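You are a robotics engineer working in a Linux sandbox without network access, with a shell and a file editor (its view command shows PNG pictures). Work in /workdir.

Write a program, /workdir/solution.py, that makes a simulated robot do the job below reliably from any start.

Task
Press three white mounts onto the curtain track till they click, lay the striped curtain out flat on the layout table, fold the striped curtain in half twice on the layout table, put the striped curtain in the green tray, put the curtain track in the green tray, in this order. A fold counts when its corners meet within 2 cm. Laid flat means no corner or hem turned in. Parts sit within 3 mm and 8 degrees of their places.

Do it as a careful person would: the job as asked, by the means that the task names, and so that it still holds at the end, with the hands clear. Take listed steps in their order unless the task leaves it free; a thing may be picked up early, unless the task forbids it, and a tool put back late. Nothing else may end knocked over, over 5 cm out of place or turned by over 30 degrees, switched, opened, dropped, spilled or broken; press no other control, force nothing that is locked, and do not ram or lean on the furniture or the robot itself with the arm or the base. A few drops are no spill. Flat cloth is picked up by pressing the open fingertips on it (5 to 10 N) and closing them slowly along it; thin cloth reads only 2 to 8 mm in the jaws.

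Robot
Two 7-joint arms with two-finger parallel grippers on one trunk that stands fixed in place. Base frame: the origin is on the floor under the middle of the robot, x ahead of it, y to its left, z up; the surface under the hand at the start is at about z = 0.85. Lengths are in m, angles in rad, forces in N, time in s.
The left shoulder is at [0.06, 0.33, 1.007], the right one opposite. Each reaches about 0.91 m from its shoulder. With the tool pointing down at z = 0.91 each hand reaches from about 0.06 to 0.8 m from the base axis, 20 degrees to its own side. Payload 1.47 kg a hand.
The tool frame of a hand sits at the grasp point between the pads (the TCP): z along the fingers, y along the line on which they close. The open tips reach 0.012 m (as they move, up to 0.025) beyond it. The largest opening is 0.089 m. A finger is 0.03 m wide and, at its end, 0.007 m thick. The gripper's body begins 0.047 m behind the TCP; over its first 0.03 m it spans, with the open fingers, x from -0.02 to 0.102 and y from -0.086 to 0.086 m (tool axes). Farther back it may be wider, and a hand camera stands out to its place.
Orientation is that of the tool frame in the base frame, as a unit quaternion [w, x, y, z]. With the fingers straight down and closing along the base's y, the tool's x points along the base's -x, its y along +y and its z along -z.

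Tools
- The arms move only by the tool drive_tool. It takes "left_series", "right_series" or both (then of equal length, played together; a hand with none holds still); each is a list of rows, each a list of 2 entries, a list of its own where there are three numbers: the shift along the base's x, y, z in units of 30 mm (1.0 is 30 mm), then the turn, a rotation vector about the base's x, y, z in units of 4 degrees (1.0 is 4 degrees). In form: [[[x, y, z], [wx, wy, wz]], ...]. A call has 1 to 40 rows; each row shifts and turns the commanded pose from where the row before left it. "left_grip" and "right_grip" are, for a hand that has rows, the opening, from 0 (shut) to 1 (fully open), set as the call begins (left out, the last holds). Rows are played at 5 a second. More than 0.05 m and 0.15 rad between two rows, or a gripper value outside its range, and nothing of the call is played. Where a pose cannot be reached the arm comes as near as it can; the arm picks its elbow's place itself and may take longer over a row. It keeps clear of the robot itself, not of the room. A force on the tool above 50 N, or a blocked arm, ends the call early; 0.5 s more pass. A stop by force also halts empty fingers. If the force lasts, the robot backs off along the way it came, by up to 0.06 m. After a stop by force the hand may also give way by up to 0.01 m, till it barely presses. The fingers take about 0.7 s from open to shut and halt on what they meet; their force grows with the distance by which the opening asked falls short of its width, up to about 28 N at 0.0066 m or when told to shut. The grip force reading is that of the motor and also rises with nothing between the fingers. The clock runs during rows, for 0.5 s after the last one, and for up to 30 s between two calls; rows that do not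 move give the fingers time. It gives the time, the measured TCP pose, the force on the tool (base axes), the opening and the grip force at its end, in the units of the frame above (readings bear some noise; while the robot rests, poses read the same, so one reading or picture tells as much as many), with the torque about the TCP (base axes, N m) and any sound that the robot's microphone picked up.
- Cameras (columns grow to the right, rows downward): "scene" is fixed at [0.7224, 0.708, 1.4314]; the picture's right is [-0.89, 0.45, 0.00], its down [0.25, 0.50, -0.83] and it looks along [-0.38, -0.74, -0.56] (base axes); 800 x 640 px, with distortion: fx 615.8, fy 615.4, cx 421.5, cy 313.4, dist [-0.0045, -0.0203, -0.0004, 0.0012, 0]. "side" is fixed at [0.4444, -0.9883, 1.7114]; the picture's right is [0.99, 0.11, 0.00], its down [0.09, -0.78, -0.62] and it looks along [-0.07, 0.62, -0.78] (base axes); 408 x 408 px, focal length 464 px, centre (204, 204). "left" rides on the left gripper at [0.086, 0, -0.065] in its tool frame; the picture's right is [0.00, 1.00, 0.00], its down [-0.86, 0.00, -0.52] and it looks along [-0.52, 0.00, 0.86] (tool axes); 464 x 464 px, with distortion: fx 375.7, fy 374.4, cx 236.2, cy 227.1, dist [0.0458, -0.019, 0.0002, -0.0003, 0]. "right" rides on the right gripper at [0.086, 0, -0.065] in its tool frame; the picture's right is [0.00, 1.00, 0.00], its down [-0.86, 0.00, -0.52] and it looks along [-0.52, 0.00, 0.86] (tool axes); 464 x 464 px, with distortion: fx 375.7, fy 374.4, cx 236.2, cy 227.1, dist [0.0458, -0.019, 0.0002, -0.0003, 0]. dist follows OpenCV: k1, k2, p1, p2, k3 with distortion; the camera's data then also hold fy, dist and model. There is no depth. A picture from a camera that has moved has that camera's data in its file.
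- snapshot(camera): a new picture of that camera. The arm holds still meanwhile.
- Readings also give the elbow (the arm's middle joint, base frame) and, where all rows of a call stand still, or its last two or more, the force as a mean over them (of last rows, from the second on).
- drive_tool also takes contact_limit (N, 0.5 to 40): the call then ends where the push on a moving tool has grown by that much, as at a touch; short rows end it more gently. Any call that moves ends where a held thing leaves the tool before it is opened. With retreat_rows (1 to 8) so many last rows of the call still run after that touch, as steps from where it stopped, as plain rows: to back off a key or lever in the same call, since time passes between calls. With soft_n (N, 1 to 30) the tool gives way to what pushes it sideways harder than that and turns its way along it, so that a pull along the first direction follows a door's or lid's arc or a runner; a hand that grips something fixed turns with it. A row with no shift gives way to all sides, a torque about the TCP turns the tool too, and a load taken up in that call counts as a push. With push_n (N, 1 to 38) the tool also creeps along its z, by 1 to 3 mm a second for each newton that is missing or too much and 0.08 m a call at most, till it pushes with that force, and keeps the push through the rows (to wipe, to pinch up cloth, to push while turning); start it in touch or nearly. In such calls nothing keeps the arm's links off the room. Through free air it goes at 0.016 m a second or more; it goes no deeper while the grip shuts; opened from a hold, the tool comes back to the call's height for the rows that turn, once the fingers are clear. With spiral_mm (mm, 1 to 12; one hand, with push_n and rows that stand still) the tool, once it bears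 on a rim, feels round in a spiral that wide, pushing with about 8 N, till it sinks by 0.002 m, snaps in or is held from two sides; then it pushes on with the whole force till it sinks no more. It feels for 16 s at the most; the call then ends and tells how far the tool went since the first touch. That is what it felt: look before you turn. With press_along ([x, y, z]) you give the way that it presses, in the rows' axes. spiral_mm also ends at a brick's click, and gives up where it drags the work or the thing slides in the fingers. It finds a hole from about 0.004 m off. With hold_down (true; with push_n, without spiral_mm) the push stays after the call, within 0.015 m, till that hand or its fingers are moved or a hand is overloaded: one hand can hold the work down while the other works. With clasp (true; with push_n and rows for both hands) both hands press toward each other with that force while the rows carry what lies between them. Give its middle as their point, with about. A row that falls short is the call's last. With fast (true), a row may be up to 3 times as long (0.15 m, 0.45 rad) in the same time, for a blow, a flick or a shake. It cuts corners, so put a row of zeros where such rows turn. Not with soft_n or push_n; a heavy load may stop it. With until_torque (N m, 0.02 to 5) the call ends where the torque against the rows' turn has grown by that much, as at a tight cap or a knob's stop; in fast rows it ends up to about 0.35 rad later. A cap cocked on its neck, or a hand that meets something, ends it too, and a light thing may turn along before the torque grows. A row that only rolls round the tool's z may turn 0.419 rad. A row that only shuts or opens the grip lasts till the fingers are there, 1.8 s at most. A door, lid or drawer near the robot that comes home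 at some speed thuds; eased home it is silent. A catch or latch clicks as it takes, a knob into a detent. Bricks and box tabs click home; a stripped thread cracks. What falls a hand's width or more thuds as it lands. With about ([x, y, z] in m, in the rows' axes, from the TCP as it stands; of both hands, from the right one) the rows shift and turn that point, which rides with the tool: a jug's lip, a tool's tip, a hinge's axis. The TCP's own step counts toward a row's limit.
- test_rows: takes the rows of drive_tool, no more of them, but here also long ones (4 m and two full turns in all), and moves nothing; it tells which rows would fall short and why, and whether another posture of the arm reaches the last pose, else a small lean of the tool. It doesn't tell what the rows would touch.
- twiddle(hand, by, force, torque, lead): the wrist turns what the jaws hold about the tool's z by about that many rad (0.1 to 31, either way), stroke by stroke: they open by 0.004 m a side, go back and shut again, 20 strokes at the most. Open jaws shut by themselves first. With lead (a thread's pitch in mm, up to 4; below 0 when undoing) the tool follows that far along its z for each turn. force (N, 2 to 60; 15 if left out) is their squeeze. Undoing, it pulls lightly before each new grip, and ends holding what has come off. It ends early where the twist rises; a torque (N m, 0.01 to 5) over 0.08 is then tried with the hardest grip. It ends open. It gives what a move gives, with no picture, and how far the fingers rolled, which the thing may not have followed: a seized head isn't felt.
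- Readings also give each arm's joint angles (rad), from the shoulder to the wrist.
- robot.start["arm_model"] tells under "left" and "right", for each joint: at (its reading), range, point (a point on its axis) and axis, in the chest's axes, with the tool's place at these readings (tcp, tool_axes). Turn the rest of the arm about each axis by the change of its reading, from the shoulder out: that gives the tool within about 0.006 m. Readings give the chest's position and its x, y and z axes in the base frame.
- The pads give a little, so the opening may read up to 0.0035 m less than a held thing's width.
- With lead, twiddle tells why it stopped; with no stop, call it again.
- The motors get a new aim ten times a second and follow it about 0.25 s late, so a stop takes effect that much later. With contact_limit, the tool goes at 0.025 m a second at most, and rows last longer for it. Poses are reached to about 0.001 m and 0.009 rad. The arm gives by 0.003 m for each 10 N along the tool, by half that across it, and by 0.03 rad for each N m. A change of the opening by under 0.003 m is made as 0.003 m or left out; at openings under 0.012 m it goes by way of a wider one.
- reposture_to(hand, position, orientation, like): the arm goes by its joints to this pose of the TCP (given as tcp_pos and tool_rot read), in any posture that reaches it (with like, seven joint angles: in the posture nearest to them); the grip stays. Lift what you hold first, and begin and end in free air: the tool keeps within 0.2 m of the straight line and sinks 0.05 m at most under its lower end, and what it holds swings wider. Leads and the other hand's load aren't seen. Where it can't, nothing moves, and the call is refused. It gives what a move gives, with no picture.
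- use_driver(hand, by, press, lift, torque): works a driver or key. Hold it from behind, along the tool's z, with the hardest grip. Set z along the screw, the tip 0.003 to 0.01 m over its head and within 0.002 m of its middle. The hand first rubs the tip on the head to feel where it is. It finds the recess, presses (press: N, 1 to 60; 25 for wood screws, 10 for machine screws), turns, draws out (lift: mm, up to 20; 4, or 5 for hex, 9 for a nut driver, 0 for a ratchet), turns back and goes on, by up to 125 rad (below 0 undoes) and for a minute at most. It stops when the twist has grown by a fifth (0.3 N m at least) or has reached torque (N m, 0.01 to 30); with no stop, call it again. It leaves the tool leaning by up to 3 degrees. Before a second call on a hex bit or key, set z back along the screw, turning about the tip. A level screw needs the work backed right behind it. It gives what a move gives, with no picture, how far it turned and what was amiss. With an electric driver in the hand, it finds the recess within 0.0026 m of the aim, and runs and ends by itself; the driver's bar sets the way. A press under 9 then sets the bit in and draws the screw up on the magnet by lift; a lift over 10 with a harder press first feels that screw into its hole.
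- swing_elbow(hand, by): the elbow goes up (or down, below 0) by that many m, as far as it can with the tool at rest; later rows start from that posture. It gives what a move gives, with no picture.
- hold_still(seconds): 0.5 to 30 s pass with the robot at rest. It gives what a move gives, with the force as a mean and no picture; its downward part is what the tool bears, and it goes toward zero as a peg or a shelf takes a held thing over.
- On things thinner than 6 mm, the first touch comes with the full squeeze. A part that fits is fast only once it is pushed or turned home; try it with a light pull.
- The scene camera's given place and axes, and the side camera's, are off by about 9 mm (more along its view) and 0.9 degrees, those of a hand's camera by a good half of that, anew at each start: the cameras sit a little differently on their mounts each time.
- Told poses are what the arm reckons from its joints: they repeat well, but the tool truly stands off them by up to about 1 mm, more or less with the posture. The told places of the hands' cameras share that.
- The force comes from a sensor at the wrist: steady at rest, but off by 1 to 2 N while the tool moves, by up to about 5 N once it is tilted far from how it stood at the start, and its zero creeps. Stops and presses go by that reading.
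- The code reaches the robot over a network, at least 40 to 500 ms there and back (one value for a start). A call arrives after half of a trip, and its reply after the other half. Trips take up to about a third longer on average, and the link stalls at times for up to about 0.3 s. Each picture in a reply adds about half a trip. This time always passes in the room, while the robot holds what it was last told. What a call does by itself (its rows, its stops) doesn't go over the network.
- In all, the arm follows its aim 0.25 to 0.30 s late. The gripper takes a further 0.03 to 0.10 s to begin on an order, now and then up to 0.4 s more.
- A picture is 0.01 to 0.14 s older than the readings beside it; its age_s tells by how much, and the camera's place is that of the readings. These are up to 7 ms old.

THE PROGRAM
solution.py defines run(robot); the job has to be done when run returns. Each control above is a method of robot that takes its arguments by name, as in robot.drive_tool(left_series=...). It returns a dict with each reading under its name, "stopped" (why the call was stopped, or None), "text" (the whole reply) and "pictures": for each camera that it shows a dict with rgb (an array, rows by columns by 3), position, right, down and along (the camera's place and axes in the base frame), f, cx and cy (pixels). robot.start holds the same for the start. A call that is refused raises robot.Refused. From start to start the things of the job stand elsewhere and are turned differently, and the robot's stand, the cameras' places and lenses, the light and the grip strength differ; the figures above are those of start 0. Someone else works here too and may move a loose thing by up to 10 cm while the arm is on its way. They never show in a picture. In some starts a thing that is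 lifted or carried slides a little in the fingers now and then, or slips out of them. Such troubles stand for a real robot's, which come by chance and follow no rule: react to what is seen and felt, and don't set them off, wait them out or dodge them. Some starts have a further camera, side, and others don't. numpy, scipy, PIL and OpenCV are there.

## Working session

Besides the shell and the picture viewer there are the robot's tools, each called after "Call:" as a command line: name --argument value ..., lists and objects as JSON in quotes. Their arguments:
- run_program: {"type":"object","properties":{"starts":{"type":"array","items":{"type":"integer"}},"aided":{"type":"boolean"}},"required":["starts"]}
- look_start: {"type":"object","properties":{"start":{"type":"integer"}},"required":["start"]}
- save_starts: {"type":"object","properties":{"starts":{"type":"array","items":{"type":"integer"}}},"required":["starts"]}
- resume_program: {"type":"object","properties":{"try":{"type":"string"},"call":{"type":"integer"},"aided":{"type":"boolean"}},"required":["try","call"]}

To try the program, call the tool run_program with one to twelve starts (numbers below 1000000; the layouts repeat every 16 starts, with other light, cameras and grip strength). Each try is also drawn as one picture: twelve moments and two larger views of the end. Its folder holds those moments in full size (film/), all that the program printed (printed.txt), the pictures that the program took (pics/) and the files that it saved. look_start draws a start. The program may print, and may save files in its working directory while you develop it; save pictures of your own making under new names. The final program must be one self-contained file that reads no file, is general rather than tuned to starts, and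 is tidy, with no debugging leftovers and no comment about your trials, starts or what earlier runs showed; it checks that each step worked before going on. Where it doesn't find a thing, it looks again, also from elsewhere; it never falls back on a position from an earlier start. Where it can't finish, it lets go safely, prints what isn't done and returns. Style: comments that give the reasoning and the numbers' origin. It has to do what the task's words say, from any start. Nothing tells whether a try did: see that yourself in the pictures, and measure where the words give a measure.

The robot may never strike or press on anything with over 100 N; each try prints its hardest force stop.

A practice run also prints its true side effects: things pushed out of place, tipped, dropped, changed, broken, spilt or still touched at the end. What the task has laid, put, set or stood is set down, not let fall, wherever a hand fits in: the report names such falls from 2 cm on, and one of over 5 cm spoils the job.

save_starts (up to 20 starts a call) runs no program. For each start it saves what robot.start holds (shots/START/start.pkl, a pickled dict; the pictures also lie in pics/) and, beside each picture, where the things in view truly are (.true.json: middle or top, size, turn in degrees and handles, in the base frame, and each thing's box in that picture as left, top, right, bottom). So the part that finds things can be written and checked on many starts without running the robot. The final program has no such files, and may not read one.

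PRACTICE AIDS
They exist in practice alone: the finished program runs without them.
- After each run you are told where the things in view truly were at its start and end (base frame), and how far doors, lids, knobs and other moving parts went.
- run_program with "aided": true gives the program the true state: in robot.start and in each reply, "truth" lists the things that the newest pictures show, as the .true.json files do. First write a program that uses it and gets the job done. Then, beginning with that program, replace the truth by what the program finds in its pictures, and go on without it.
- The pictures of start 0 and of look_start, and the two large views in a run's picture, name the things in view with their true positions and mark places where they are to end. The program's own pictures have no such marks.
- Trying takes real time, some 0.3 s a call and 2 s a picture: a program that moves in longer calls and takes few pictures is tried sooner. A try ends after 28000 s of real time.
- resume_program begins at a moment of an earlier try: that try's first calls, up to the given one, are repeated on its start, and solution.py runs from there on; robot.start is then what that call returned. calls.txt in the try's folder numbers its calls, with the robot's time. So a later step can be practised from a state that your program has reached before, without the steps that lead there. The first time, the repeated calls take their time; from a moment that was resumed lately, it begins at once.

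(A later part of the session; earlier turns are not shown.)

```bash
cd /workdir; cat prog/60_track.py
```

```text
# ---------------------------------------------------------------------------------- track and mounts

LIFT = 0.042        # clears mounts and track, yet a slip does no harm
TRACK_LIFT = 0.05   # the track's ends have to clear the tray's rim even if it sags in the jaws
JAWS = 0.042        # opening on the way down to a part: 8 mm of play a side or more
PITCHES = (0, -0.2, 0.2, -0.35, 0.35, -0.5, 0.5)    # tilting the fingers outward adds reach


def fingers(pose, opening=JAWS):
    """Points on the outline of the two fingertips."""
    return pose.drawn_back(-TIP).p[:2] + np.array(
        [side * (opening / 2 + out) * normal(unit(pose.yaw)) + along * FINGER / 2 * unit(pose.yaw)
         for side in (-1, 1) for out in (-0.006, 0.008) for along in (-1, 0, 1)])


class Scene:
    """Track, mounts and free room, as one survey shows them."""

    def __init__(self, pictures, first=None, mistaken=()):
        self.table = table = Table(pictures)
        self.track = find_track(pictures, (0.55, 0.0), (0.38, 0.65))
        self.loose, self.bare = [], []
        if self.track is None:
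            return
        plan, taken = table.plan, list(mistaken)
        for number in (-1, 0, 1):
            if has_mount(pictures, self.track.stud(number)):
                taken.append(self.track.stud(number))
            else:
                self.bare.append(number)
        for picture in pictures:
            for xy in find_mounts([picture], picture.position, 0.34):
                if all(norm(xy - other) > 0.015 for other in taken) and self.track.distance(xy) > 0.013 \
                        and xy[0] > table.edge:
                    taken.append(xy)
                    self.loose.append(Mount.resting(xy))
        away = lambda spots: np.min([norm(plan.xy - xy) for xy in spots], 0, initial=1) > 0.026
        cloth = (table.to_curtain == 0) | ((table.to_curtain < 0.035) & ~plan.wood & plan.seen & away(taken))
        self.to_cloth = plan.distance(cloth) - plan.distance(~cloth)
        # Whatever else is white before anything has been touched is paint.
        self.paint = first.paint if first else \
            (plan.grey > 0.3) & away(taken) & (self.track.distance(plan.xy) > 0.02)
        if len(self.loose) < len(self.bare):
            unknown = (plan.grey > 0.5) & ~self.misleading(plan.xy, plan.xy) & away(taken) \
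                & (table.clearance > 0.01) & (self.to_cloth > 0) & (plan.xy[..., 0] > table.edge)
            self.loose += self.toppled(pictures, plan.blurred(unknown, 0.006) > 0.3)

    def painted(self, xy):
        return self.table.plan.sample(self.paint, xy) > 0.5

    def misleading(self, ground, xy):
        return self.painted(ground) | (self.table.plan.sample(self.to_cloth, xy) < -0.01) \
            | (self.track.distance(xy) < TRACK_WIDTH / 2 + 0.001)

    def toppled(self, pictures, unknown):
        """As many mounts as are missing, from among the white patches that nothing explains."""
        fits = []
        for index in cv2.connectedComponentsWithStats(unknown.astype(np.uint8))[3][1:]:
            xy = self.table.plan.place(index[::-1])
            fits.append(max((inspect_mount(picture, xy, self.misleading) for picture in pictures
                             if abs(picture.position[1] - xy[1]) < 0.27),
                            key=lambda fit: fit[0], default=(0, None)))
        fits.sort(key=lambda fit: -fit[0])
        return [mount for score, mount in fits[:len(self.bare) - len(self.loose)] if score > 0.52]

    def room(self, points, mount=None, track=True):
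        """The least distance of the points from anything but that mount (and the track)."""
        gaps = [self.table.room(points), self.table.plan.sample(self.to_cloth, points).min()]
        gaps += [norm(points - other.head[:2]).min() - (0.013 if other.upright() else 0.02)
                 for other in self.loose if other is not mount]
        if track:
            gaps.append(self.track.distance(points).min() - TRACK_WIDTH / 2 - 0.002)
        return min(gaps)

    def way(self, start, end):
        """A point by way of which something carried low gets round the curtain."""
        def cost(via):
            line = np.concatenate([np.linspace(start, via, 20), np.linspace(via, end, 20)])
            gap = self.table.plan.sample(self.to_cloth, line)
            return norm(via - start) + norm(end - via) + np.maximum(0.06 - gap, 0).sum()
        return min([(start + end) / 2] + grid(np.arange(0.4, 0.65, 0.04), np.arange(-0.2, 0.4, 0.04)),
                   key=cost)


class TrackWork:
    """Everything that is done with the track and its mounts."""

    def __init__(self, arms):
        self.arms = arms
        self.first = None       # the scene before anything was touched
        self.mistaken = []      # spots that looked like a mount only from afar
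        self.misses = 0         # grasps in a row that failed; the next is then made another way

    def survey(self):
        """A scene with the track and all three mounts in it, or as many as can be found."""
        scenes = []
        for attempt in range(3):
            scene = Scene(self.arms.survey(attempt), self.first, self.mistaken)
            if scene.track:
                self.first = self.first or scene
                scenes.append(scene)
                if len(scene.loose) >= len(scene.bare):
                    break
        if not scenes:
            raise GiveUp('the track is nowhere to be seen')
        return max(scenes, key=lambda scene: len(scene.loose) - len(scene.bare))

    def fit_mounts(self):
        for _ in range(24):
            scene = self.survey()
            if not scene.bare and self.arms.clicks >= 3:
                return scene
            if not self.workable(scene.track):
                self.move_track(scene, self.work_place(scene))
            elif not scene.bare:
                self.press_all(scene.track)
            elif scene.loose:
                self.fit_one(scene)
            elif self.mistaken:
                self.mistaken = []
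            else:
                CurtainWork(self.arms, scene.table).pull_aside(scene.track)     # it may hide a mount
        raise GiveUp('not all mounts have clicked')

    @staticmethod
    def workable(track, spare=0.008):
        """Whether either hand gets above every stud with its fingers upright."""
        return all(reach_room(hand, Pose(at_height(track.stud(number), 0.93), 0)) > spare
                   for hand in HANDS for number in (-1, 1))

    def work_place(self, scene):
        places = [Track(xy, angle) for xy in grid(np.arange(0.38, 0.6, 0.02), np.arange(-0.12, 0.1, 0.03))
                  for angle in np.arange(0, PI, PI / 12)]
        return max((place for place in places if self.workable(place, 0.02)),
                   key=lambda place: min(scene.room(place.outline(), track=False), 0.06)
                   - 0.01 * norm(place.centre - scene.track.centre))

    def choose(self, ways, what):
        """The cheapest of these ways, or after misses one further down the list."""
        ways = sorted(ways, key=lambda way: way[0])
        if not ways:
            raise GiveUp(f'{what} is out of reach')
        return ways[3 * self.misses % len(ways)]

    # -- carrying

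    def take(self, hand, pose, width, opening=JAWS):
        """Go down round a part and shut the jaws; True if they hold something of that width.
        Cloth that is caught with it does not show in the width, but pulls at the hand."""
        arms = self.arms
        arms.settle({hand: pose.drawn_back(0.035)}, 0.001)
        if not arms.move({hand: pose}, opening, contact_limit=6):
            arms.stay([hand], 0, rest=2)
            if arms.holds(hand, width - 0.002, width + 0.001) and norm(arms.force(hand)[:2]) < 7:
                self.misses = 0
                return True
        self.misses += 1
        self.let_go(hand)
        return False

    def carry(self, hand, path, width):
        """False if the part has slipped out on the way."""
        self.arms.move({hand: path}, step=0.03, rest=1)
        return self.arms.holds(hand, width - 0.003, width + 0.003)

    def put_down(self, hand, pose):
        """Lower what the hand holds till it stands, let go and lift the hand clear."""
        self.arms.move({hand: pose.up(0.012)})
        self.arms.move({hand: pose.up(-0.008)}, contact_limit=4)
        self.let_go(hand)

    def let_go(self, hand):
        self.arms.stay([hand], min(self.arms.width(hand) + 0.014, JAWS))
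        self.arms.move({hand: self.arms.pose(hand).drawn_back(0.05)})

    # -- the track

    @staticmethod
    def track_grasp(centre, offset, yaw, pitch, roll=0.0):
        """A pose across the track, with the lowest corner of a fingertip 3 mm above the table."""
        tip = at_height(centre + offset * unit(yaw), TABLE + 0.0035 + FINGER / 2 * abs(pitch) + 0.016 * abs(roll))
        return Pose(tip, yaw, pitch * unit(yaw) + roll * normal(unit(yaw))).drawn_back(TIP)

    def track_grasps(self, scene, place, floor, detour):
        """All ways (cost, hand, yaw, offset, pitch, roll, pose at the end) to move the track there."""
        # Clear of the studs, and as near the middle as may be, so that it hangs level.
        offsets = [way * offset for offset in (0.038, 0.075, 0.146) for way in (-1, 1)]
        yaws = (scene.track.angle, scene.track.angle + PI)
        for hand, yaw, offset, pitch, roll in product(HANDS, yaws, offsets, PITCHES, (0, -0.15, 0.15)):
            grasp = legal(hand, self.track_grasp(scene.track.centre, offset, yaw, pitch, roll))
            for turned in (place.angle, place.angle + PI):
                end = legal(hand, self.track_grasp(place.centre, offset, turned, pitch).up(floor - TABLE))
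                if feasible(hand, grasp.up(LIFT), end.up(LIFT), end.up(LIFT).shifted(detour)):
                    cramped = max(0.01 - scene.room(fingers(grasp), track=False), 0)
                    cost = 10 * abs(offset) + abs(pitch) + 5 * abs(roll) + 100 * cramped \
                        + 0.1 * abs(end.yaw - grasp.yaw)
                    yield cost, hand, yaw, offset, pitch, roll, end

    def move_track(self, scene, place, floor=TABLE, detour=(0, 0)):
        """Try once to move the track to a place, coming in from `detour` off it. The next look
        tells whether that worked."""
        arms = self.arms
        _, hand, yaw, offset, pitch, roll, end = self.choose(
            self.track_grasps(scene, place, floor, detour), 'the track')
        grasp = legal(hand, self.track_grasp(scene.track.centre, offset, yaw, pitch, roll))
        arms.travel({hand: grasp.drawn_back(0.08)}, JAWS)
        guess = Track(scene.track.centre + np.clip(offset, -0.075, 0.075) * unit(yaw), yaw)
        stretch = fit_track_edges([arms.look(hand)], guess, 0.022)
        if stretch is None:
            self.misses += 1
            return
        grasp = grasp.at(grasp.p + at_height(stretch.centre - guess.centre, 0))
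        path = [pose.z(grasp.p[2] + TRACK_LIFT) for pose in (grasp, end.shifted(detour), end)]
        if self.take(hand, grasp, TRACK_WIDTH, 0.032 if roll else JAWS) and self.carry(hand, path, TRACK_WIDTH):
            self.put_down(hand, end)

    def park_track(self):
        """Get the finished track out of the curtain's way, beyond the tray; returns the table."""
        for _ in range(8):
            scene = self.fit_mounts()
            if scene.track.outline()[:, 1].max() < -0.23:
                return scene.table
            places = [Track(xy, angle) for xy in grid(np.arange(0.5, 0.75, 0.01), (-0.41,))
                      for angle in (PI / 2 - 0.2, PI / 2, PI / 2 + 0.2)]
            place = max(places, key=lambda place: min(scene.room(place.outline(), track=False), 0.06)
                        - 0.01 * place.centre[0])
            self.move_track(scene, place, detour=(-0.045, 0.28))       # round the tray's corner
        raise GiveUp('the track could not be moved out of the way')

    def into_tray(self, tray):
        """Lay the track along the left wall of the tray, beside the curtain."""
        place = Track(tray.across(0.094), tray.angle)
        for _ in range(8):
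            scene = Scene(look_at_tray(self.arms), self.first)
            if scene.track is None:
                scene = self.survey()
            if tray.holds(scene.track.outline()):
                return
            self.move_track(scene, place, TRAY_FLOOR)
        raise GiveUp('the track is not in the tray')

    # -- mounts

    @staticmethod
    def mount_grasps(scene, mounts):
        """All ways (cost, hand, mount, yaw, pitch, shift, room for the fingers) to take one of these."""
        for mount in mounts:
            yaws, pitches, shifts, best = np.arange(0, 2 * PI, PI / 12), PITCHES, (0, -0.008, 0.008), 0
            if mount.on_side():     # the fingers should point at its foot, to be tilted back later
                yaws, shifts, best = (heading(-mount.axis), heading(mount.axis)), (0,), 0.35
            elif not mount.upright():
                pitches, shifts, best = (0.2,), (0,), 0.2
            for yaw, pitch, shift in product(yaws, pitches, shifts):
                pose = mount.grasp(yaw, pitch, shift)
                room = scene.room(fingers(pose), mount)
                for hand in HANDS:
                    if feasible(hand, pose.up(LIFT)):
                        cost = 2 * abs(pitch - best) + 40 * abs(shift) + 100 * max(0.012 - room, 0) \
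                            + norm(mount.head[:2] - SHOULDER[hand][:2]) - 0.1 * yaw_room(hand, pose) \
                            + 5 * (mount.axis[:2] @ unit(yaw) > 0.5)
                        yield cost, hand, mount, yaw, pitch, shift, room

    def fit_one(self, scene):
        """Try once to fit a mount, or first to stand it where it can be taken upright."""
        arms, mounts, looks = self.arms, scene.loose, []
        for _ in range(3):
            ways = list(self.mount_grasps(scene, mounts))
            if not ways:
                return self.fetch(mounts[0])
            _, hand, mount, yaw, pitch, shift, room = self.choose(ways, 'a mount')
            if room < 0.002 and scene.track.distance(mount.head[:2]) < 0.045:
                return self.move_track(scene, self.work_place(scene))
            arms.travel({hand: mount.grasp(yaw, pitch, shift).drawn_back(0.055)}, JAWS)
            # Paint behind it may spoil one view, so the look that fits best counts.
            looks.append(inspect_mount(arms.look(hand), mount.head, scene.misleading))
            score, seen = max(looks, key=lambda look: look[0])
            if score < 0.5:
                return self.mistaken.append(mount.head[:2])
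            if seen.axis @ mount.axis > 0.9:
                break
            scene.loose[scene.loose.index(mount)], mounts = seen, [seen]
        else:
            return None
        if seen.on_side():
            yaw += wrap(heading(seen.axis) - heading(mount.axis))
        if not self.take(hand, legal(hand, seen.grasp(yaw, pitch, shift)), MOUNT_HEAD):
            return None
        mount.head, mount.axis, grasp = seen.head, seen.axis, arms.pose(hand)
        if not (seen.upright() and pitch == 0 and self.seat(scene, hand, mount, grasp)) \
                and arms.holds(hand, MOUNT_HEAD - 0.004, MOUNT_HEAD + 0.004):
            self.stand_mount(scene, hand, mount, grasp)
        return None

    def fetch(self, mount):
        """Slide a mount that has rolled far off nearer, with the fingers slanted outward."""
        arms, hand = self.arms, 'left' if mount.head[1] > 0 else 'right'
        yaw = azimuth(hand, mount.head) + PI
        grasps = [legal(hand, mount.grasp(yaw, -pitch)) for pitch in np.arange(0.3, 1.05, 0.1)]
        grasp = next((grasp for grasp in grasps if feasible(hand, grasp)), None)
        if grasp is None:
            raise GiveUp('a mount is out of reach')
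        arms.travel({hand: grasp.drawn_back(0.07)}, 0.06)
        arms.move({hand: grasp}, contact_limit=6)
        arms.stay([hand], 0, rest=2)
        if arms.holds(hand, 0.012, 0.035):
            arms.move({hand: grasp.shifted(0.12 * unit(yaw))}, contact_limit=6)
        self.let_go(hand)

    def stand_mount(self, scene, hand, mount, grasp):
        """Set the held mount on a free spot where it is easy to take. One that has toppled is
        tilted back by 1 rad or more on the way, and drops onto its foot (or side) from there."""
        here = self.arms.pose(hand)
        behind = np.array([0, 0] if mount.upright() else [0, 0.05, 0.1])[:, None]   # room for the hand
        spot = max(grid(np.arange(0.5, 0.68, 0.02), np.arange(-0.1, 0.3, 0.02) * SIDE[hand]),
                   key=lambda xy: min(scene.room(xy - behind * unit(azimuth(hand, xy)), mount), 0.06)
                   + min(reach_room(hand, Pose(at_height(xy, 0.93), 0)), 0.04)
                   - 0.02 * norm(xy - here.p[:2]) - 0.03 * scene.painted(ring(xy, 0.015)).mean())
        end = here.at(at_height(spot, grasp.p[2]))
        if mount.axis[:2] @ unit(grasp.yaw) > 0.5:      # could only be taken the wrong way round
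            end = replace(end, yaw=azimuth(hand, spot) + SIDE[hand] * PI / 2)
        elif not mount.upright():
            pitch = max(grasp.lean @ unit(grasp.yaw) - ON_SIDE, -1.0)
            end = pitched(Mount.resting(spot).head, azimuth(hand, spot) + PI, pitch, norm(mount.head - grasp.p))
        end = legal(hand, end)
        if self.carry(hand, [here.z(grasp.p[2] + LIFT), end.up(LIFT)], MOUNT_HEAD):
            self.put_down(hand, end)

    def seat(self, scene, hand, mount, grasp):
        """Put the held mount on a bare stud and press it; False if the hand still has it."""
        arms, track = self.arms, scene.track
        # The jaws centre the mount between them; along their width it stays where it stood.
        offset = (grasp.p - mount.head)[:2] @ unit(grasp.yaw)
        below_tcp = grasp.p[2] - TABLE - MOUNT_HEIGHT
        dot = find_held_mount(arms.look(hand), below_tcp, abs(offset) + 0.005)
        # Hover across the track and 25 mm past the stud, so that the camera sees it.
        hovers = [(number, legal(hand, Pose(at_height(track.stud(number) + (0.025 + offset) * unit(yaw),
                                                      grasp.p[2] + LIFT), yaw)))
                  for number in scene.bare for yaw in (track.angle - PI / 2, track.angle + PI / 2)]
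        number, hover = max(hovers, key=lambda way: min(yaw_room(hand, way[1]), 0.8)
                            + min(reach_room(hand, way[1]), 0.02) * 30
                            - 0.05 * abs(way[1].yaw - grasp.yaw))
        via = grasp.toward(hover, 0.5).at(at_height(scene.way(grasp.p[:2], hover.p[:2]), hover.p[2]))
        if not (self.carry(hand, [grasp.up(LIFT), via, hover], MOUNT_HEAD) and arms.settle({hand: hover}, 0.003)):
            return False
        picture = arms.look(hand)
        stud, dot_now = find_stud(picture, track, number), find_held_mount(picture, below_tcp, 0.02)
        # If the mount has slid in the jaws, one picture cannot tell which way.
        slid = dot is not None and (dot_now is None or norm(dot_now - dot) > 0.0035)
        if stud is None or slid:
            return False
        home = hover.at(at_height(stud + offset * unit(hover.yaw), grasp.p[2] + TRACK_TOP - TABLE))
        start = home.up(STUD_HEIGHT + 0.003)
        if not self.carry(hand, [home.z(hover.p[2]), start], MOUNT_HEAD) or arms.force(hand)[2] > 5:
            return False
        arms.settle({hand: start}, 0.0004)
        if not (arms.arrived({hand: start}, 0.0015) and self.press(hand, home)):
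            return False
        self.let_go(hand)
        return True

    def press(self, hand, home):
        """Press the held mount till it clicks; True if it has gone down over the stud."""
        arms, clicks = self.arms, self.arms.clicks
        down = lambda: arms.pose(hand).p[2] < home.p[2] + 0.003
        arms.move({hand: home.up(0.001)}, contact_limit=4)
        if not down():      # it bears on the stud's top or chamfer
            arms.stay([hand], push_n=25, spiral_mm=4)
        for force in (25, 35):
            if arms.clicks == clicks and down():
                arms.stay([hand], rest=5, push_n=force)
        return arms.holds(hand, MOUNT_HEAD - 0.004, MOUNT_HEAD + 0.004) and (arms.clicks > clicks or down())

    def press_all(self, track):
        """Press the mounts that sit on the studs with shut fingertips till all have clicked."""
        arms = self.arms
        for number in (-1, 0, 1):
            if arms.clicks < 3:
                hand = 'left' if track.stud(number)[1] > 0 else 'right'
                top = Pose(at_height(track.stud(number), TRACK_TOP + MOUNT_HEIGHT + TIP), PI)
                arms.travel({hand: top.up(0.015)}, 0)
                arms.move({hand: legal(hand, top)}, contact_limit=4)
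                arms.stay([hand], rest=5, push_n=30)
        arms.clicks = max(arms.clicks, 3)       # what takes 30 N without a sound is home already


def look_at_tray(arms):
    arms.travel({'right': overhead((0.48, -0.46), 1.3)})
    return [arms.look('right')]
```

```bash
cd /workdir; cat prog/30_parts.py; cat dev/wrap.py dev/common.py dev/var23.py dev/var28.py; cat dev/build.sh; diff prog_076/70_curtain.py prog/70_curtain.py
```

```text
# ---------------------------------------------------------------------------------- finding parts

def ring(centre, radius, count=16):
    angles = np.arange(count) * 2 * PI / count
    return centre + radius * np.stack([np.cos(angles), np.sin(angles)], -1)


def dark_dots(plan, least):
    """Centres of the small dark spots on a grey or white ground, the darkest first."""
    dots = plan.blurred(plan.light, 0.005) - plan.blurred(plan.light, 0.0015)
    dots[plan.blurred(plan.grey, 0.005) < 0.65] = 0
    tops = np.argwhere((dots > least) & (dots == cv2.dilate(dots, np.ones((7, 7))))
                       & (plan.distance(~plan.seen) > 0.004))
    found = []
    for row, col in sorted(tops, key=lambda top: -dots[tuple(top)]):
        if row > 0 and col > 0:
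            found.append(plan.place(peak(dots[row - 1:row + 2, col - 1:col + 2])[0]
                                    + (row - 1, col - 1)))
    return found


def find_mounts(pictures, near, span, floor=TABLE):
    """Mounts that stand upright on `floor`: an evenly white disc with a dark dot in its middle.

    The dashes on the curtains' tape are oblong and paler (0.5 under their ground at most, the
    dots 0.6 and more), and the paint spots on the table have no dot. A quarter of the disc may
    be hidden, as under the edge of the curtain.
    """
    plan = Plan(pictures, floor + MOUNT_HEIGHT, 0.001, near, span)
    found = []
    for dot in dark_dots(plan, 0.1):
        face = np.median(plan.sample(plan.light, ring(dot, 0.006)))
        depth = face - plan.sample(plan.light, dot)
        rim = ring(dot, 0.01)
        even = (plan.sample(plan.grey, rim) > 0.6) & (abs(plan.sample(plan.light, rim) - face) < 0.15)
        oblong = np.ptp(plan.sample(plan.light, ring(dot, 0.003))) > 0.35 * depth
        if depth > 0.5 and not oblong and even.mean() > 0.65:
            found.append(dot)
    return found


def has_mount(pictures, stud):
    """Whether a mount sits on this stud: its dot is 0.65 and more darker than all that is round
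    it, a bare stud 0.5 at most. Of several views the steepest counts."""
    plan = Plan(pictures, TRACK_TOP + MOUNT_HEIGHT, 0.001, stud, 0.02)
    dots = plan.blurred(plan.light, 0.004) - plan.blurred(plan.light, 0.001)
    dot = plan.place(peak(dots * (norm(plan.xy - stud) < 0.005))[0])
    depth = np.percentile(plan.sample(plan.light, ring(dot, 0.006)), 20) - plan.sample(plan.light, dot)
    return depth > 0.55 and plan.sample(plan.grey, ring(dot, 0.01)).mean() > 0.75


@dataclass
class Track:
    centre: np.ndarray
    angle: float

    def along(self, distance):
        return self.centre + np.multiply.outer(distance, unit(self.angle))

    def stud(self, number):
        """Studs are numbered -1, 0 and 1."""
        return self.along(number * STUD_PITCH)

    def distance(self, xy):
        """How far points are from the track's middle line."""
        along = np.clip((xy - self.centre) @ unit(self.angle), -TRACK_LENGTH / 2, TRACK_LENGTH / 2)
        return norm(xy - self.along(along))

    def outline(self):
        return self.along(np.linspace(-0.5, 0.5, 27) * TRACK_LENGTH)


def find_track(pictures, near, span):
    """The track: a grey bar with bare wood along both sides, which the curtains' tape lacks."""
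    plan = Plan(pictures, TRACK_TOP, 0.003, near, span)
    offsets = (np.stack(np.indices((105, 105)), -1) - 52) * plan.cell
    best = (0, None)
    for angle in np.arange(0, PI, PI / 60):
        inside = abs(offsets @ unit(angle)) < 0.47 * TRACK_LENGTH
        across = offsets @ normal(unit(angle))
        mean = lambda image, kernel: cv2.filter2D(image.astype(np.float32), -1, kernel / kernel.sum(),
                                                  borderType=cv2.BORDER_CONSTANT)
        sides = [mean(plan.wood, inside & (abs(across - v) < 0.003)) for v in (-0.02, 0.02)]
        index, score = peak(mean(plan.grey, inside & (abs(across) < 0.005))
                            + 0.4 * np.minimum(*sides))
        if score > best[0]:
            best = score, Track(plan.place(index), angle)
    return refine_track(pictures, best[1], 0.05) if best[0] > 0.8 else None


def refine_track(pictures, guess, slack):
    """Fit the track's long edges and the inner edges of its black end caps, starting from a
    guess that may be `slack` off lengthwise. None if it is not there; one end in view is enough."""
    track = fit_track_edges(pictures, guess, 0.45 * TRACK_LENGTH)
    if track is None:
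        return None
    plan = Plan(pictures, TRACK_TOP, 0.0005, track.centre, (0.18 + slack, 0.005), track.angle)
    seen = plan.seen.all(1)
    light = np.where(seen, plan.light.mean(1), np.nan)
    spots = plan.middle[0] + np.arange(-slack, slack, plan.cell) / plan.cell
    read = lambda u: np.interp(spots + u / plan.cell, np.arange(len(light)), light)
    cap = TRACK_LENGTH / 2 - 0.006          # the caps are 6 mm long
    step = sum(np.nan_to_num(read(end * (cap - 0.002)) - read(end * (cap + 0.002)))
               * np.nan_to_num(read(end * (cap + 0.003)) < -0.35) for end in (-1, 1))
    index, contrast = peak(step)
    return Track(track.along(index[0] * plan.cell - slack), track.angle) if contrast > 0.3 else None


def fit_track_edges(pictures, guess, half_length):
    """Shift and turn a stretch of track across its length so that its top face fits."""
    plan = Plan(pictures, TRACK_TOP, 0.0005, guess.centre, (half_length, 0.03), guess.angle)
    grey, light = plan.blurred(plan.grey, 0.0005), plan.blurred(plan.light, 0.0005)
    cells = lambda v: int(round(v / plan.cell))
    read = lambda image, v: np.roll(image, -cells(v), 1)
    edge, fit = TRACK_WIDTH / 2, 0
    for side in (-1, 1):
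        inner, outer = side * (edge - 0.001), side * (edge + 0.001)
        # The side face that shows in slanted views may be grey too, but it is darker.
        fit = fit + (read(grey, inner) - read(grey, outer) + 0.5 * read(grey, side * 0.005)
                     + 0.5 * np.minimum(abs(read(light, inner) - read(light, outer)), 0.6)) \
            * read(plan.distance(~plan.seen) > 0.002, outer)
    rows = np.flatnonzero(plan.seen[:, plan.middle[1]])[::4]
    if len(rows) < 20:
        return None
    u = (rows - rows.mean()) * plan.cell
    shifts, slopes = np.arange(-0.012, 0.012, plan.cell), np.arange(-0.1, 0.1, 0.002)
    cols = plan.middle[1] + (shifts[:, None, None] + slopes[:, None] * u) / plan.cell
    scores = fit[rows, np.clip(cols.round().astype(int), 0, fit.shape[1] - 1)].mean(-1)
    (shift, slope), score = peak(scores)
    if score < 1.2:
        return None
    slope = slopes[0] + slope * 0.002
    shift = shifts[0] + shift * plan.cell + slope * (plan.middle[0] - rows.mean()) * plan.cell
    return Track(guess.centre + shift * normal(unit(guess.angle)), guess.angle + slope)


def find_stud(picture, track, number):
    """A bare stud, from close by. Its top is the only thing on the middle line of the plain
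    metal that has a sharp edge all the way round; shadows have a soft one on a side or two."""
    line = fit_track_edges([picture], Track(track.stud(number), track.angle), 0.03)
    if line is None:
        return None
    plan = Plan([picture], TRACK_TOP + STUD_HEIGHT, 0.00025, line.centre, (0.012, 0.006), line.angle)
    fine = plan.blurred(plan.light, 0.00015) - plan.blurred(plan.light, 0.0007)
    slopes = np.stack(np.gradient(fine, plan.cell), -1) @ plan.frame
    edges = [np.max([abs(plan.sample(slopes @ way, plan.xy + radius * way))
                     for radius in np.linspace(0.0017, STUD_WIDTH / 2, 5)], 0) for way in ring(0, 1)]
    sharpness = plan.blurred(np.log(np.clip(edges, 10, 400)).mean(0), 0.0003)
    allowed = (line.distance(plan.xy) < 0.0016) & (norm(plan.xy - line.centre) < 0.008)
    index, score = peak(sharpness * allowed)
    return plan.place(index) if score > 4.3 else None       # studs score about 5, mounts 3.5


@dataclass(eq=False)
class Mount:
    """A loose mount: the middle of its head, and the way from its foot to its head."""
    head: np.ndarray
    axis: np.ndarray

    @staticmethod
    def resting(xy, tilt=0.0, direction=0.0):
        """Upright, on its side (tilt ON_SIDE, head toward `direction`) or on its head (PI)."""
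        height = {0: MOUNT_HEIGHT - 0.004, ON_SIDE: 0.0136, PI: 0.004}[tilt]
        return Mount(at_height(xy, TABLE + height),
                     at_height(math.sin(tilt) * unit(direction), math.cos(tilt)))

    def upright(self):
        return self.axis[2] > 0.9

    def on_side(self):
        return abs(self.axis[2]) < 0.9

    def grasp(self, yaw, pitch, shift=0.0):
        """A pose round the head, with the fingertips' lowest corner just above the table. A
        toppled mount is held by the very tips, to leave room for tilting them the other way."""
        room = self.head[2] - TABLE - (0.003 if self.upright() else 0.002) - FINGER / 2 * abs(math.sin(pitch))
        beyond = min(room / math.cos(pitch), 0.014 if self.upright() else 0.006)
        return pitched(self.head + at_height(shift * unit(yaw), 0), yaw, pitch, TIP - beyond)

    def discs(self):
        """The rims of the head (8 mm high) and of the neck, as points."""
        side = np.cross(self.axis, [0.6, 0.8, 0])
        rim = ring(0, 1) @ np.array([side, np.cross(self.axis, side)]) / norm(side)
        return [np.concatenate([self.head + along * self.axis + width / 2 * rim for along in ends])
                for width, ends in ((MOUNT_HEAD, (0.004, -0.004)), (MOUNT_NECK, (0, -0.018)))]


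def inspect_mount(picture, near, misleading):
    """A score (1 at best) and the mount whose outline best fits the white near a spot.
    `misleading(ground, xy)` tells where other white things lie, by the points at which a line
    of sight meets the table and the level of the track."""
    plan = Plan([picture], TRACK_TOP, 0.0005, near, 0.045)
    eye = picture.position
    ground = eye[:2] + (plan.xy - eye[:2]) * (eye[2] - TABLE) / (eye[2] - TRACK_TOP)
    white = ((2 * plan.grey - 1) * plan.seen).astype(np.float32)
    white[orange(plan) | ((white > 0) & misleading(ground, plan.xy))] = 0
    dots = dark_dots(Plan([picture], TABLE + MOUNT_HEIGHT, 0.001, near, 0.025), 0.25)
    fits = []
    for lie in [(0, 0), (PI, 0)] + [(ON_SIDE, angle) for angle in np.arange(36) * PI / 18]:
        shape = np.zeros(white.shape, np.uint8)
        for points in Mount.resting(near, *lie).discs():
            cells = plan.index(picture.point(picture.pixel(points), TRACK_TOP))[:, ::-1]
            cv2.fillConvexPoly(shape, cv2.convexHull(cells.round().astype(np.int32)), 1)
        kernel = 2.0 * shape - (plan.distance(shape > 0) < 0.004)
        scores = cv2.filter2D(white, -1, kernel / abs(kernel).sum(), borderType=cv2.BORDER_CONSTANT)
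        index, score = peak(scores * (norm(plan.xy - near[:2]) < 0.02))
        fits.append((score, Mount.resting(plan.place(index), *lie)))
        if lie[0] == 0:     # a dot speaks for an upright mount, the more so where much is hidden
            fits += [(0.26 + 0.75 * plan.sample(scores, dot), Mount.resting(dot)) for dot in dots]
    return max(fits, key=lambda fit: fit[0])


def find_held_mount(picture, below_tcp, within):
    """The dot of the mount in the jaws, in the tool's axes, taken to be that far under the TCP."""
    tool = picture.tool
    plan = Plan([picture], tool.p[2] - below_tcp, 0.0005, tool.p, 0.022)
    dots = plan.blurred(plan.light, 0.004) - plan.blurred(plan.light, 0.0012)
    dots[(plan.distance(~plan.seen) < 0.006) | (norm(plan.xy - tool.p[:2]) > within)] = 0
    index, contrast = peak(dots)
    return at_height(plan.place(index) - tool.p[:2], 0) @ tool.axes() if contrast > 0.15 else None


def green(plan):
    return plan.opened((plan.red < -0.45) & (plan.yellow > -0.1), 0.01)


@dataclass
class Tray:
    centre: np.ndarray
    angle: float        # of its long side, which points away from the robot

    def across(self, distance):
        """A point that far to the left of the middle."""
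        return self.centre + distance * normal(unit(self.angle))

    def holds(self, points):
        local = (points - self.centre) @ np.array([unit(self.angle), normal(unit(self.angle))]).T
        return (abs(local) < np.array(TRAY_SIZE) / 2 - 0.006).all()


def find_tray(pictures, near):
    """The green tray, if it is wholly in view."""
    plan = Plan(pictures, TRAY_RIM, 0.002, near, 0.36)
    cells = np.argwhere(largest(green(plan)))
    if len(cells) < 100:
        return None
    corners = plan.place(cv2.boxPoints(cv2.minAreaRect(cells.astype(np.float32))))
    long, short = sorted(np.diff(corners[:3], axis=0), key=norm, reverse=True)
    if abs(np.array([norm(long), norm(short)]) - TRAY_SIZE).max() > 0.025:
        return None
    return Tray(corners.mean(0), heading(long * np.sign(long[0])))




# ======================= DEV WRAPPER (not part of the final program)
import os, time, traceback, builtins, functools
_LOG = open('log.txt', 'w')
START = int(os.getcwd().split('start')[-1]) if 'start' in os.getcwd() else 0
def log(*a):
    _LOG.write(' '.join(str(x) for x in a) + '\n'); _LOG.flush()
np.set_printoptions(precision=4, suppress=True, legacy='1.25')
class _Proxy:
    def __init__(s, r): s.r = r; s.start = r.start; s.Refused = r.Refused; s.n = 0; s.clock = r.start.get('clock', 0); s.truth = r.start.get('truth')
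    def __getattr__(s, name):
        def f(**kw):
            t = time.time(); r = getattr(s.r, name)(**kw); s.n += 1
            opts = {k: (round(v, 2) if isinstance(v, float) else v) for k, v in kw.items() if not k.endswith('series') and k not in ('position', 'orientation', 'like')}
            rows = [f'{k[0]}{len(v)}' for k, v in kw.items() if k.endswith('series')]
            extra = [l[:150] for l in r['text'].split('\n') if not l.startswith(('left', 'right', 'chest', 'clock', 'taken', 'stopped'))]
            line = f'[{s.n} {name[:5]} {" ".join(rows)} {opts} t={r.get("clock", s.clock):.0f} real {time.time() - t:.0f}] {(r["stopped"] or "")[:90]} {" ".join(extra)}'
            s.clock = r.get('clock', s.clock)
            if 'left_tcp_pos' in r:
                for h in HANDS:
                    if r[h + '_tcp_pos'][2] < 0.96 or r[h + '_grip_force'] > 5 or r['stopped']:
                        line += f' | {h[0]} {r[h + "_tcp_pos"]} F{r[h + "_contact_force"]} w{r[h + "_grip_width"]} gf{r[h + "_grip_force"]}'
            log(line)
            if 'left_elbow' in r and name != 'snapshot': log('   J', *[f"{h[0]} {np.round(r[h + '_joint angles'], 1).tolist()} e{np.round(r[h + '_elbow'], 2).tolist()}" for h in HANDS])
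            if r.get('truth'):
                s.truth = r['truth']
                for t in r['truth']:
                    if t['name'] == 'striped curtain': log('   T curtain', t['own_corners'], 'top', t['top_z'], 'open', t['lies_open'])
                log('   T', *[f"{t['name'][-5:]} {t['centre']} y{t.get('yaw')} t{t.get('tilt')};" for t in r['truth'] if t['name'] in ('track mount', 'curtain track')])
            return r
        return f
def _trace(cls, *names):
    for name in names:
        def deco(fn, name=name):
            @functools.wraps(fn)
            def g(*a, **k):
                log('>', name, *[x for x in a[1:] if isinstance(x, (str, int, float, Pose, Track))]); r = fn(*a, **k)
                if isinstance(r, (bool, Track, np.ndarray, tuple)) or cls is None: log('<', name, r)
                if isinstance(r, Scene): log('< scene', r.track, 'loose', [(m.head[:2].round(4).tolist(), *([] if m.upright() else [m.axis.round(2).tolist()])) for m in r.loose], 'bare', r.bare, 'edge', r.table.edge)
                if isinstance(r, Cloth):
                    q = r.quadrangle(); log('< cloth', 'flaw %.3f' % r.flaw(), 'rag %.3f' % q[1], 'box', q[0].round(3).tolist(), 'corners', [(c.xy.round(3).tolist(), int(c.taped), int(c.clear)) for c in r.corners()])
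                return r
            return g
        if cls is None: globals()[name] = deco(globals()[name])
        elif hasattr(cls, name): setattr(cls, name, deco(getattr(cls, name)))
def resumed(robot, name):
    import pickle
    errors, d = pickle.load(open(f'/workdir/runs/{name}/state.pkl', 'rb'))
    table = Table.__new__(Table); table.__dict__.update(d); table.plan = Plan.__new__(Plan); table.plan.__dict__.update(d['plan'])
    arms = Arms(robot); arms.errors = errors; arms.clicks = 3
    if 'left_tcp_pos' not in arms.readings: arms.call('hold_still', seconds=0.5)
    return arms, table
def counter():
    n = int(open('/workdir/dev/counter').read()); open('/workdir/dev/counter', 'w').write(str(n + 1)); return n
def see(arms, text=''):
    arms.call('snapshot', camera='scene')
    for t in arms.readings.get('truth') or []:
        if t['name'] == 'striped curtain': 
            c = np.array(t['own_corners']); print(text, (c * 1000).round().astype(int).tolist(), t['top_z'], t['lies_open'], 'gaps', [int(1000 * norm(c[i] - c[j])) for i in range(4) for j in range(i) if norm(c[i] - c[j]) < 0.1]); return c
#VARIANTS
_trace(TrackWork, 'survey', 'move_track', 'take', 'fit_one', 'stand_mount', 'seat', 'press', 'press_all', 'into_tray', 'right_mount')
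_trace(CurtainWork, 'look', 'pinch', 'drag', 'lay', 'fold', 'spread', 'tow', 'swivel', 'pull_aside', 'lay_flat', 'unfold')
_trace(None, 'find_stud', 'find_held_mount', 'find_tray')
_run = run
def run(robot):
    global PROXY
    PROXY = _Proxy(robot)
    try: _run(PROXY)
    except Exception: log(traceback.format_exc()); print(traceback.format_exc()[-300:])
    log('END cpu', time.process_time())
class Late(Exception): pass
def close(self, cloth, z):
    self.arms.travel({'left': overhead((cloth.centre[0] - 0.03, cloth.centre[1]), z)}); self.arms.look('left')
def cs():
    return np.array([t for t in PROXY.truth if t['name'] == 'striped curtain'][0]['own_corners'])
def gaps(name):
    if not PROXY.truth: return
    c = cs(); g = [int(1000 * norm(c[i] - c[j])) for i in range(4) for j in range(i) if norm(c[i] - c[j]) < 0.12]
    d = str(((c[1:] - c[0])[:, :2] * 1000).round().astype(int).tolist()).replace(' ', '')
    print(f'{name} {max(g) if len(g) == 6 else g}', d if len(g) == 6 else '', end='; '); log('GAPS', name, g, d); return g
_call = Arms.call
def call(self, *a, **k):
    if PROXY.clock > LIMIT: raise Late()
    return _call(self, *a, **k)
Arms.call = call
LIMIT = 300
for _n in ('drag', 'lay', 'swivel', 'unpinch'):
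    def _d(fn, n=_n):
        def g(*a, **k): print(n[0], end=''); return fn(*a, **k)
        return g
    setattr(CurtainWork, _n, _d(getattr(CurtainWork, _n)))
def quick_clear(arms, work):
    scene = work.survey(); edge = scene.table.edge
    for m in list(scene.loose):
        if m.head[0] < edge + 0.53 and abs(m.head[1]) < 0.3:
            ways = sorted(work.mount_grasps(scene, [m]), key=lambda w: w[0])
            if not ways: continue
            _, hand, _, yaw, pitch, shift, _ = ways[0]; g = legal(hand, m.grasp(yaw, pitch, shift))
            arms.travel({hand: g.drawn_back(0.06)}, 0.06); arms.move({hand: g}); arms.stay([hand], 0, rest=2)
            arms.move({hand: [g.z(0.97), legal(hand, g.at([edge - 0.06, 0.1 * SIDE[hand], 0.97]))]}, step=0.07, turn=0.28, fast=True); arms.stay([hand], 0.06)
            scene.loose.remove(m)
    for _ in range(3):
        o = scene.track.outline()
        if (o[:, 1] < -0.23).all() or (o[:, 0] > edge + 0.53).all(): break
        places = [Track(xy, angle) for xy in grid(np.arange(0.5, 0.75, 0.01), (-0.41,)) for angle in (PI / 2 - 0.2, PI / 2, PI / 2 + 0.2)]
        place = max(places, key=lambda place: min(scene.room(place.outline(), track=False), 0.06) - 0.01 * place.centre[0])
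        work.move_track(scene, place, detour=(-0.045, 0.28))
        scene = Scene(arms.survey(), work.first)
    return scene.table
exec(open('/workdir/dev/common.py').read())
def well_folded(self, cloth, folds):
    log('> checked', folds); close(self, cloth, 1.15 if folds == 1 else 1.07); gaps(f'F{folds}')
    return cloth.flaw(folds) < 0.05
CurtainWork.well_folded = well_folded
_lay_flat = CurtainWork.lay_flat
def lay_flat(self):
    global FORCED
    cloth = _lay_flat(self); print(' flaw %.3f' % cloth.flaw(), end='; ')
    if not FORCED and START % 3 == 0 and PROXY.clock < 330:
        FORCED = True; self.swivel(cloth); cloth = _lay_flat(self); print(' flaw %.3f' % cloth.flaw(), end='; ')
    return cloth
CurtainWork.lay_flat = lay_flat
_park = TrackWork.park_track
def park(self):
    table = _park(self); print('parked t%d;' % PROXY.clock, end=' ')
    d = dict(table.__dict__); d['plan'] = dict(d['plan'].__dict__)
    import pickle; pickle.dump((self.arms.errors, d), open('state.pkl', 'wb')); return table
TrackWork.park_track = park
_tow = CurtainWork.tow
def tow(self, *a): _tow(self, *a); gaps('tray')
CurtainWork.tow = tow
_main = run
def run(robot):
    global LIMIT, FORCED
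    LIMIT, FORCED = 540, False
    try: _main(robot)
    except Late: print('late')
exec(open('/workdir/dev/common.py').read())
def well_folded(self, cloth, folds):
    if folds == 2: log('> checked', folds); close(self, cloth, 1.07)
    gaps(f'F{folds}')
    return cloth.flaw(folds) < 0.05
CurtainWork.well_folded = well_folded
_trace(CurtainWork, 'smooth')
STARTS = [56, 58, 61, 62, 63, 65, 66, 36, 40, 45, 46, 49]
def run(robot):
    global HALF, SPAN, RISE, TWIST, LIMIT
    K = STARTS.index(START)
    arms = Arms(robot); arms.calibrate(); work = TrackWork(arms); LIMIT = 130
    try:
        curtain = CurtainWork(arms, quick_clear(arms, work)); print('t%d;' % PROXY.clock, end=' '); LIMIT = 300
        d = dict(curtain.table.__dict__); d['plan'] = dict(d['plan'].__dict__)
        import pickle; pickle.dump((arms.errors, d), open('state.pkl', 'wb'))
        HALF, SPAN, RISE = ((0.137, 0.025, 0.01), (0.133, 0.027, 0.014), (0.1405, 0.02, 0.01))[K % 3]
        TWIST = (0, -0.2)[K % 2]
        v = (HALF, SPAN, RISE, TWIST); print(*v, end=' '); log('VAR', *v)
        cloth = curtain.fold_twice(); print('t%d' % PROXY.clock, end='; ')
        curtain.tow(cloth, curtain.tray()); gaps('tray'); print('t%d' % PROXY.clock)
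    except GiveUp as t: print('Not done', t)
    except Late: return print('late')
#!/bin/bash
# usage: build.sh [variant file]
cd /workdir
python3 - "$1" <<'PY'
import sys, glob
s = ''.join(open(f).read() for f in sorted(glob.glob('prog/*.py')))
w = open('dev/wrap.py').read().replace('#VARIANTS', open(sys.argv[1]).read() if sys.argv[1] else '')
open('solution.py', 'w').write(s + w)
compile(s + w, 'solution.py', 'exec')
PY
python3 -m pyflakes solution.py 2>/dev/null | head
5c5
< BETA, SMOOTH, STRETCH = 0, None, 0
---
> BETA, HALF, SPAN, RISE, TWIST = 0.1, 0.137, 0.025, 0.01, 0
161c161,170
<     def pinch(self, pinches, forces=(7, 10, 10)):
---
>     def nip(self, pinches, force):
>         """Gather an arch, but only so far that no layer is drawn in under the fingers, and
>         take it by its crest."""
>         for share in (0.67, 0.33, 0):
>             gaps = {hand: SPAN + share * (pinch.opening - SPAN) for hand, pinch in pinches.items()}
>             self.arms.stay(pinches, gaps, push_n=force)
>         self.arms.move({hand: self.arms.pose(hand).up(RISE) for hand in pinches})
>         self.arms.stay(pinches, 0)
> 
>     def pinch(self, pinches, forces=(7, 10, 10), crest=False):
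176c185,188
<             self.work_jaws(todo, (0.75, 0.5, 0.25, 0), force)
---
>             if crest:
>                 self.nip(todo, force)
>             else:
>                 self.work_jaws(todo, (0.75, 0.5, 0.25, 0), force)
312a325
>         shear = along @ (box.mean(0) - (left + right) / 2) / (CLOTH_LONG / 2)
318c331
<         arms.move({hand: arms.pose(hand).shifted(shift * along) for hand, shift in zip(HANDS, SMOOTH)}, step=0.005, rest=2, push_n=6)
---
>         arms.move({hand: arms.pose(hand).shifted((np.clip(1.2 * shear, -0.04, 0.04) + 0.009 * SIDE[hand]) * along) for hand in HANDS}, step=0.005, rest=2, push_n=6)
361,366c374,378
<             along = along * np.sign(along[0])
<             near = middle - length / 2 * along
<             near = near + normal(along) * ((top_corner() - near) @ normal(along) - STATIC - NEAR_OPEN / 2)
<             pinches = [Pinch.astride(near, along, aside, NEAR_OPEN, -1, -0.2),
<                        Pinch.astride(middle + length / 2 * along, -along, aside, FAR_OPEN, 1)]
<             pinches[0].bite, pinches[1].bite = (0.0026, 0.006), (0.0007, 0.006)
---
>             near, far = sorted(((a, b), (d, c)), key=lambda edge: sum(edge)[0])
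>             along = (sum(far) - sum(near)) / norm(sum(far) - sum(near))
>             pinches = [Pinch.astride(sum(edge) / 2, way * along, aside, np.clip(norm(edge[0] - edge[1]) - 2 * HALF, SPAN + 0.01, 0.07), 0, twist)
>                        for edge, way, twist in ((near, 1, TWIST), (far, -1, 0))]
>             pinches[0].bite, pinches[1].bite = (0.0024, 0.006), (0.0007, 0.006)
374c386
<         top = self.pinch(hold.pinches, (7,)) and self.hang(hold, y, hold.gap())
---
>         top = self.pinch(hold.pinches, (7,), free < 0.16) and self.hang(hold, y, hold.gap())
377,379d388
<         if free < 0.16 and STRETCH:
<             arms.move(hold.through(replace(top, gap=top.gap + STRETCH)), contact_limit=3)
<             top.gap = (arms.pose('left').p - arms.pose('right').p)[1]
399,402c408,409
<             cloth = self.lay_flat()
<             if SMOOTH:
<                 self.smooth(cloth)
<                 cloth = self.look()
---
>             self.smooth(self.lay_flat())
>             cloth = self.look()
```

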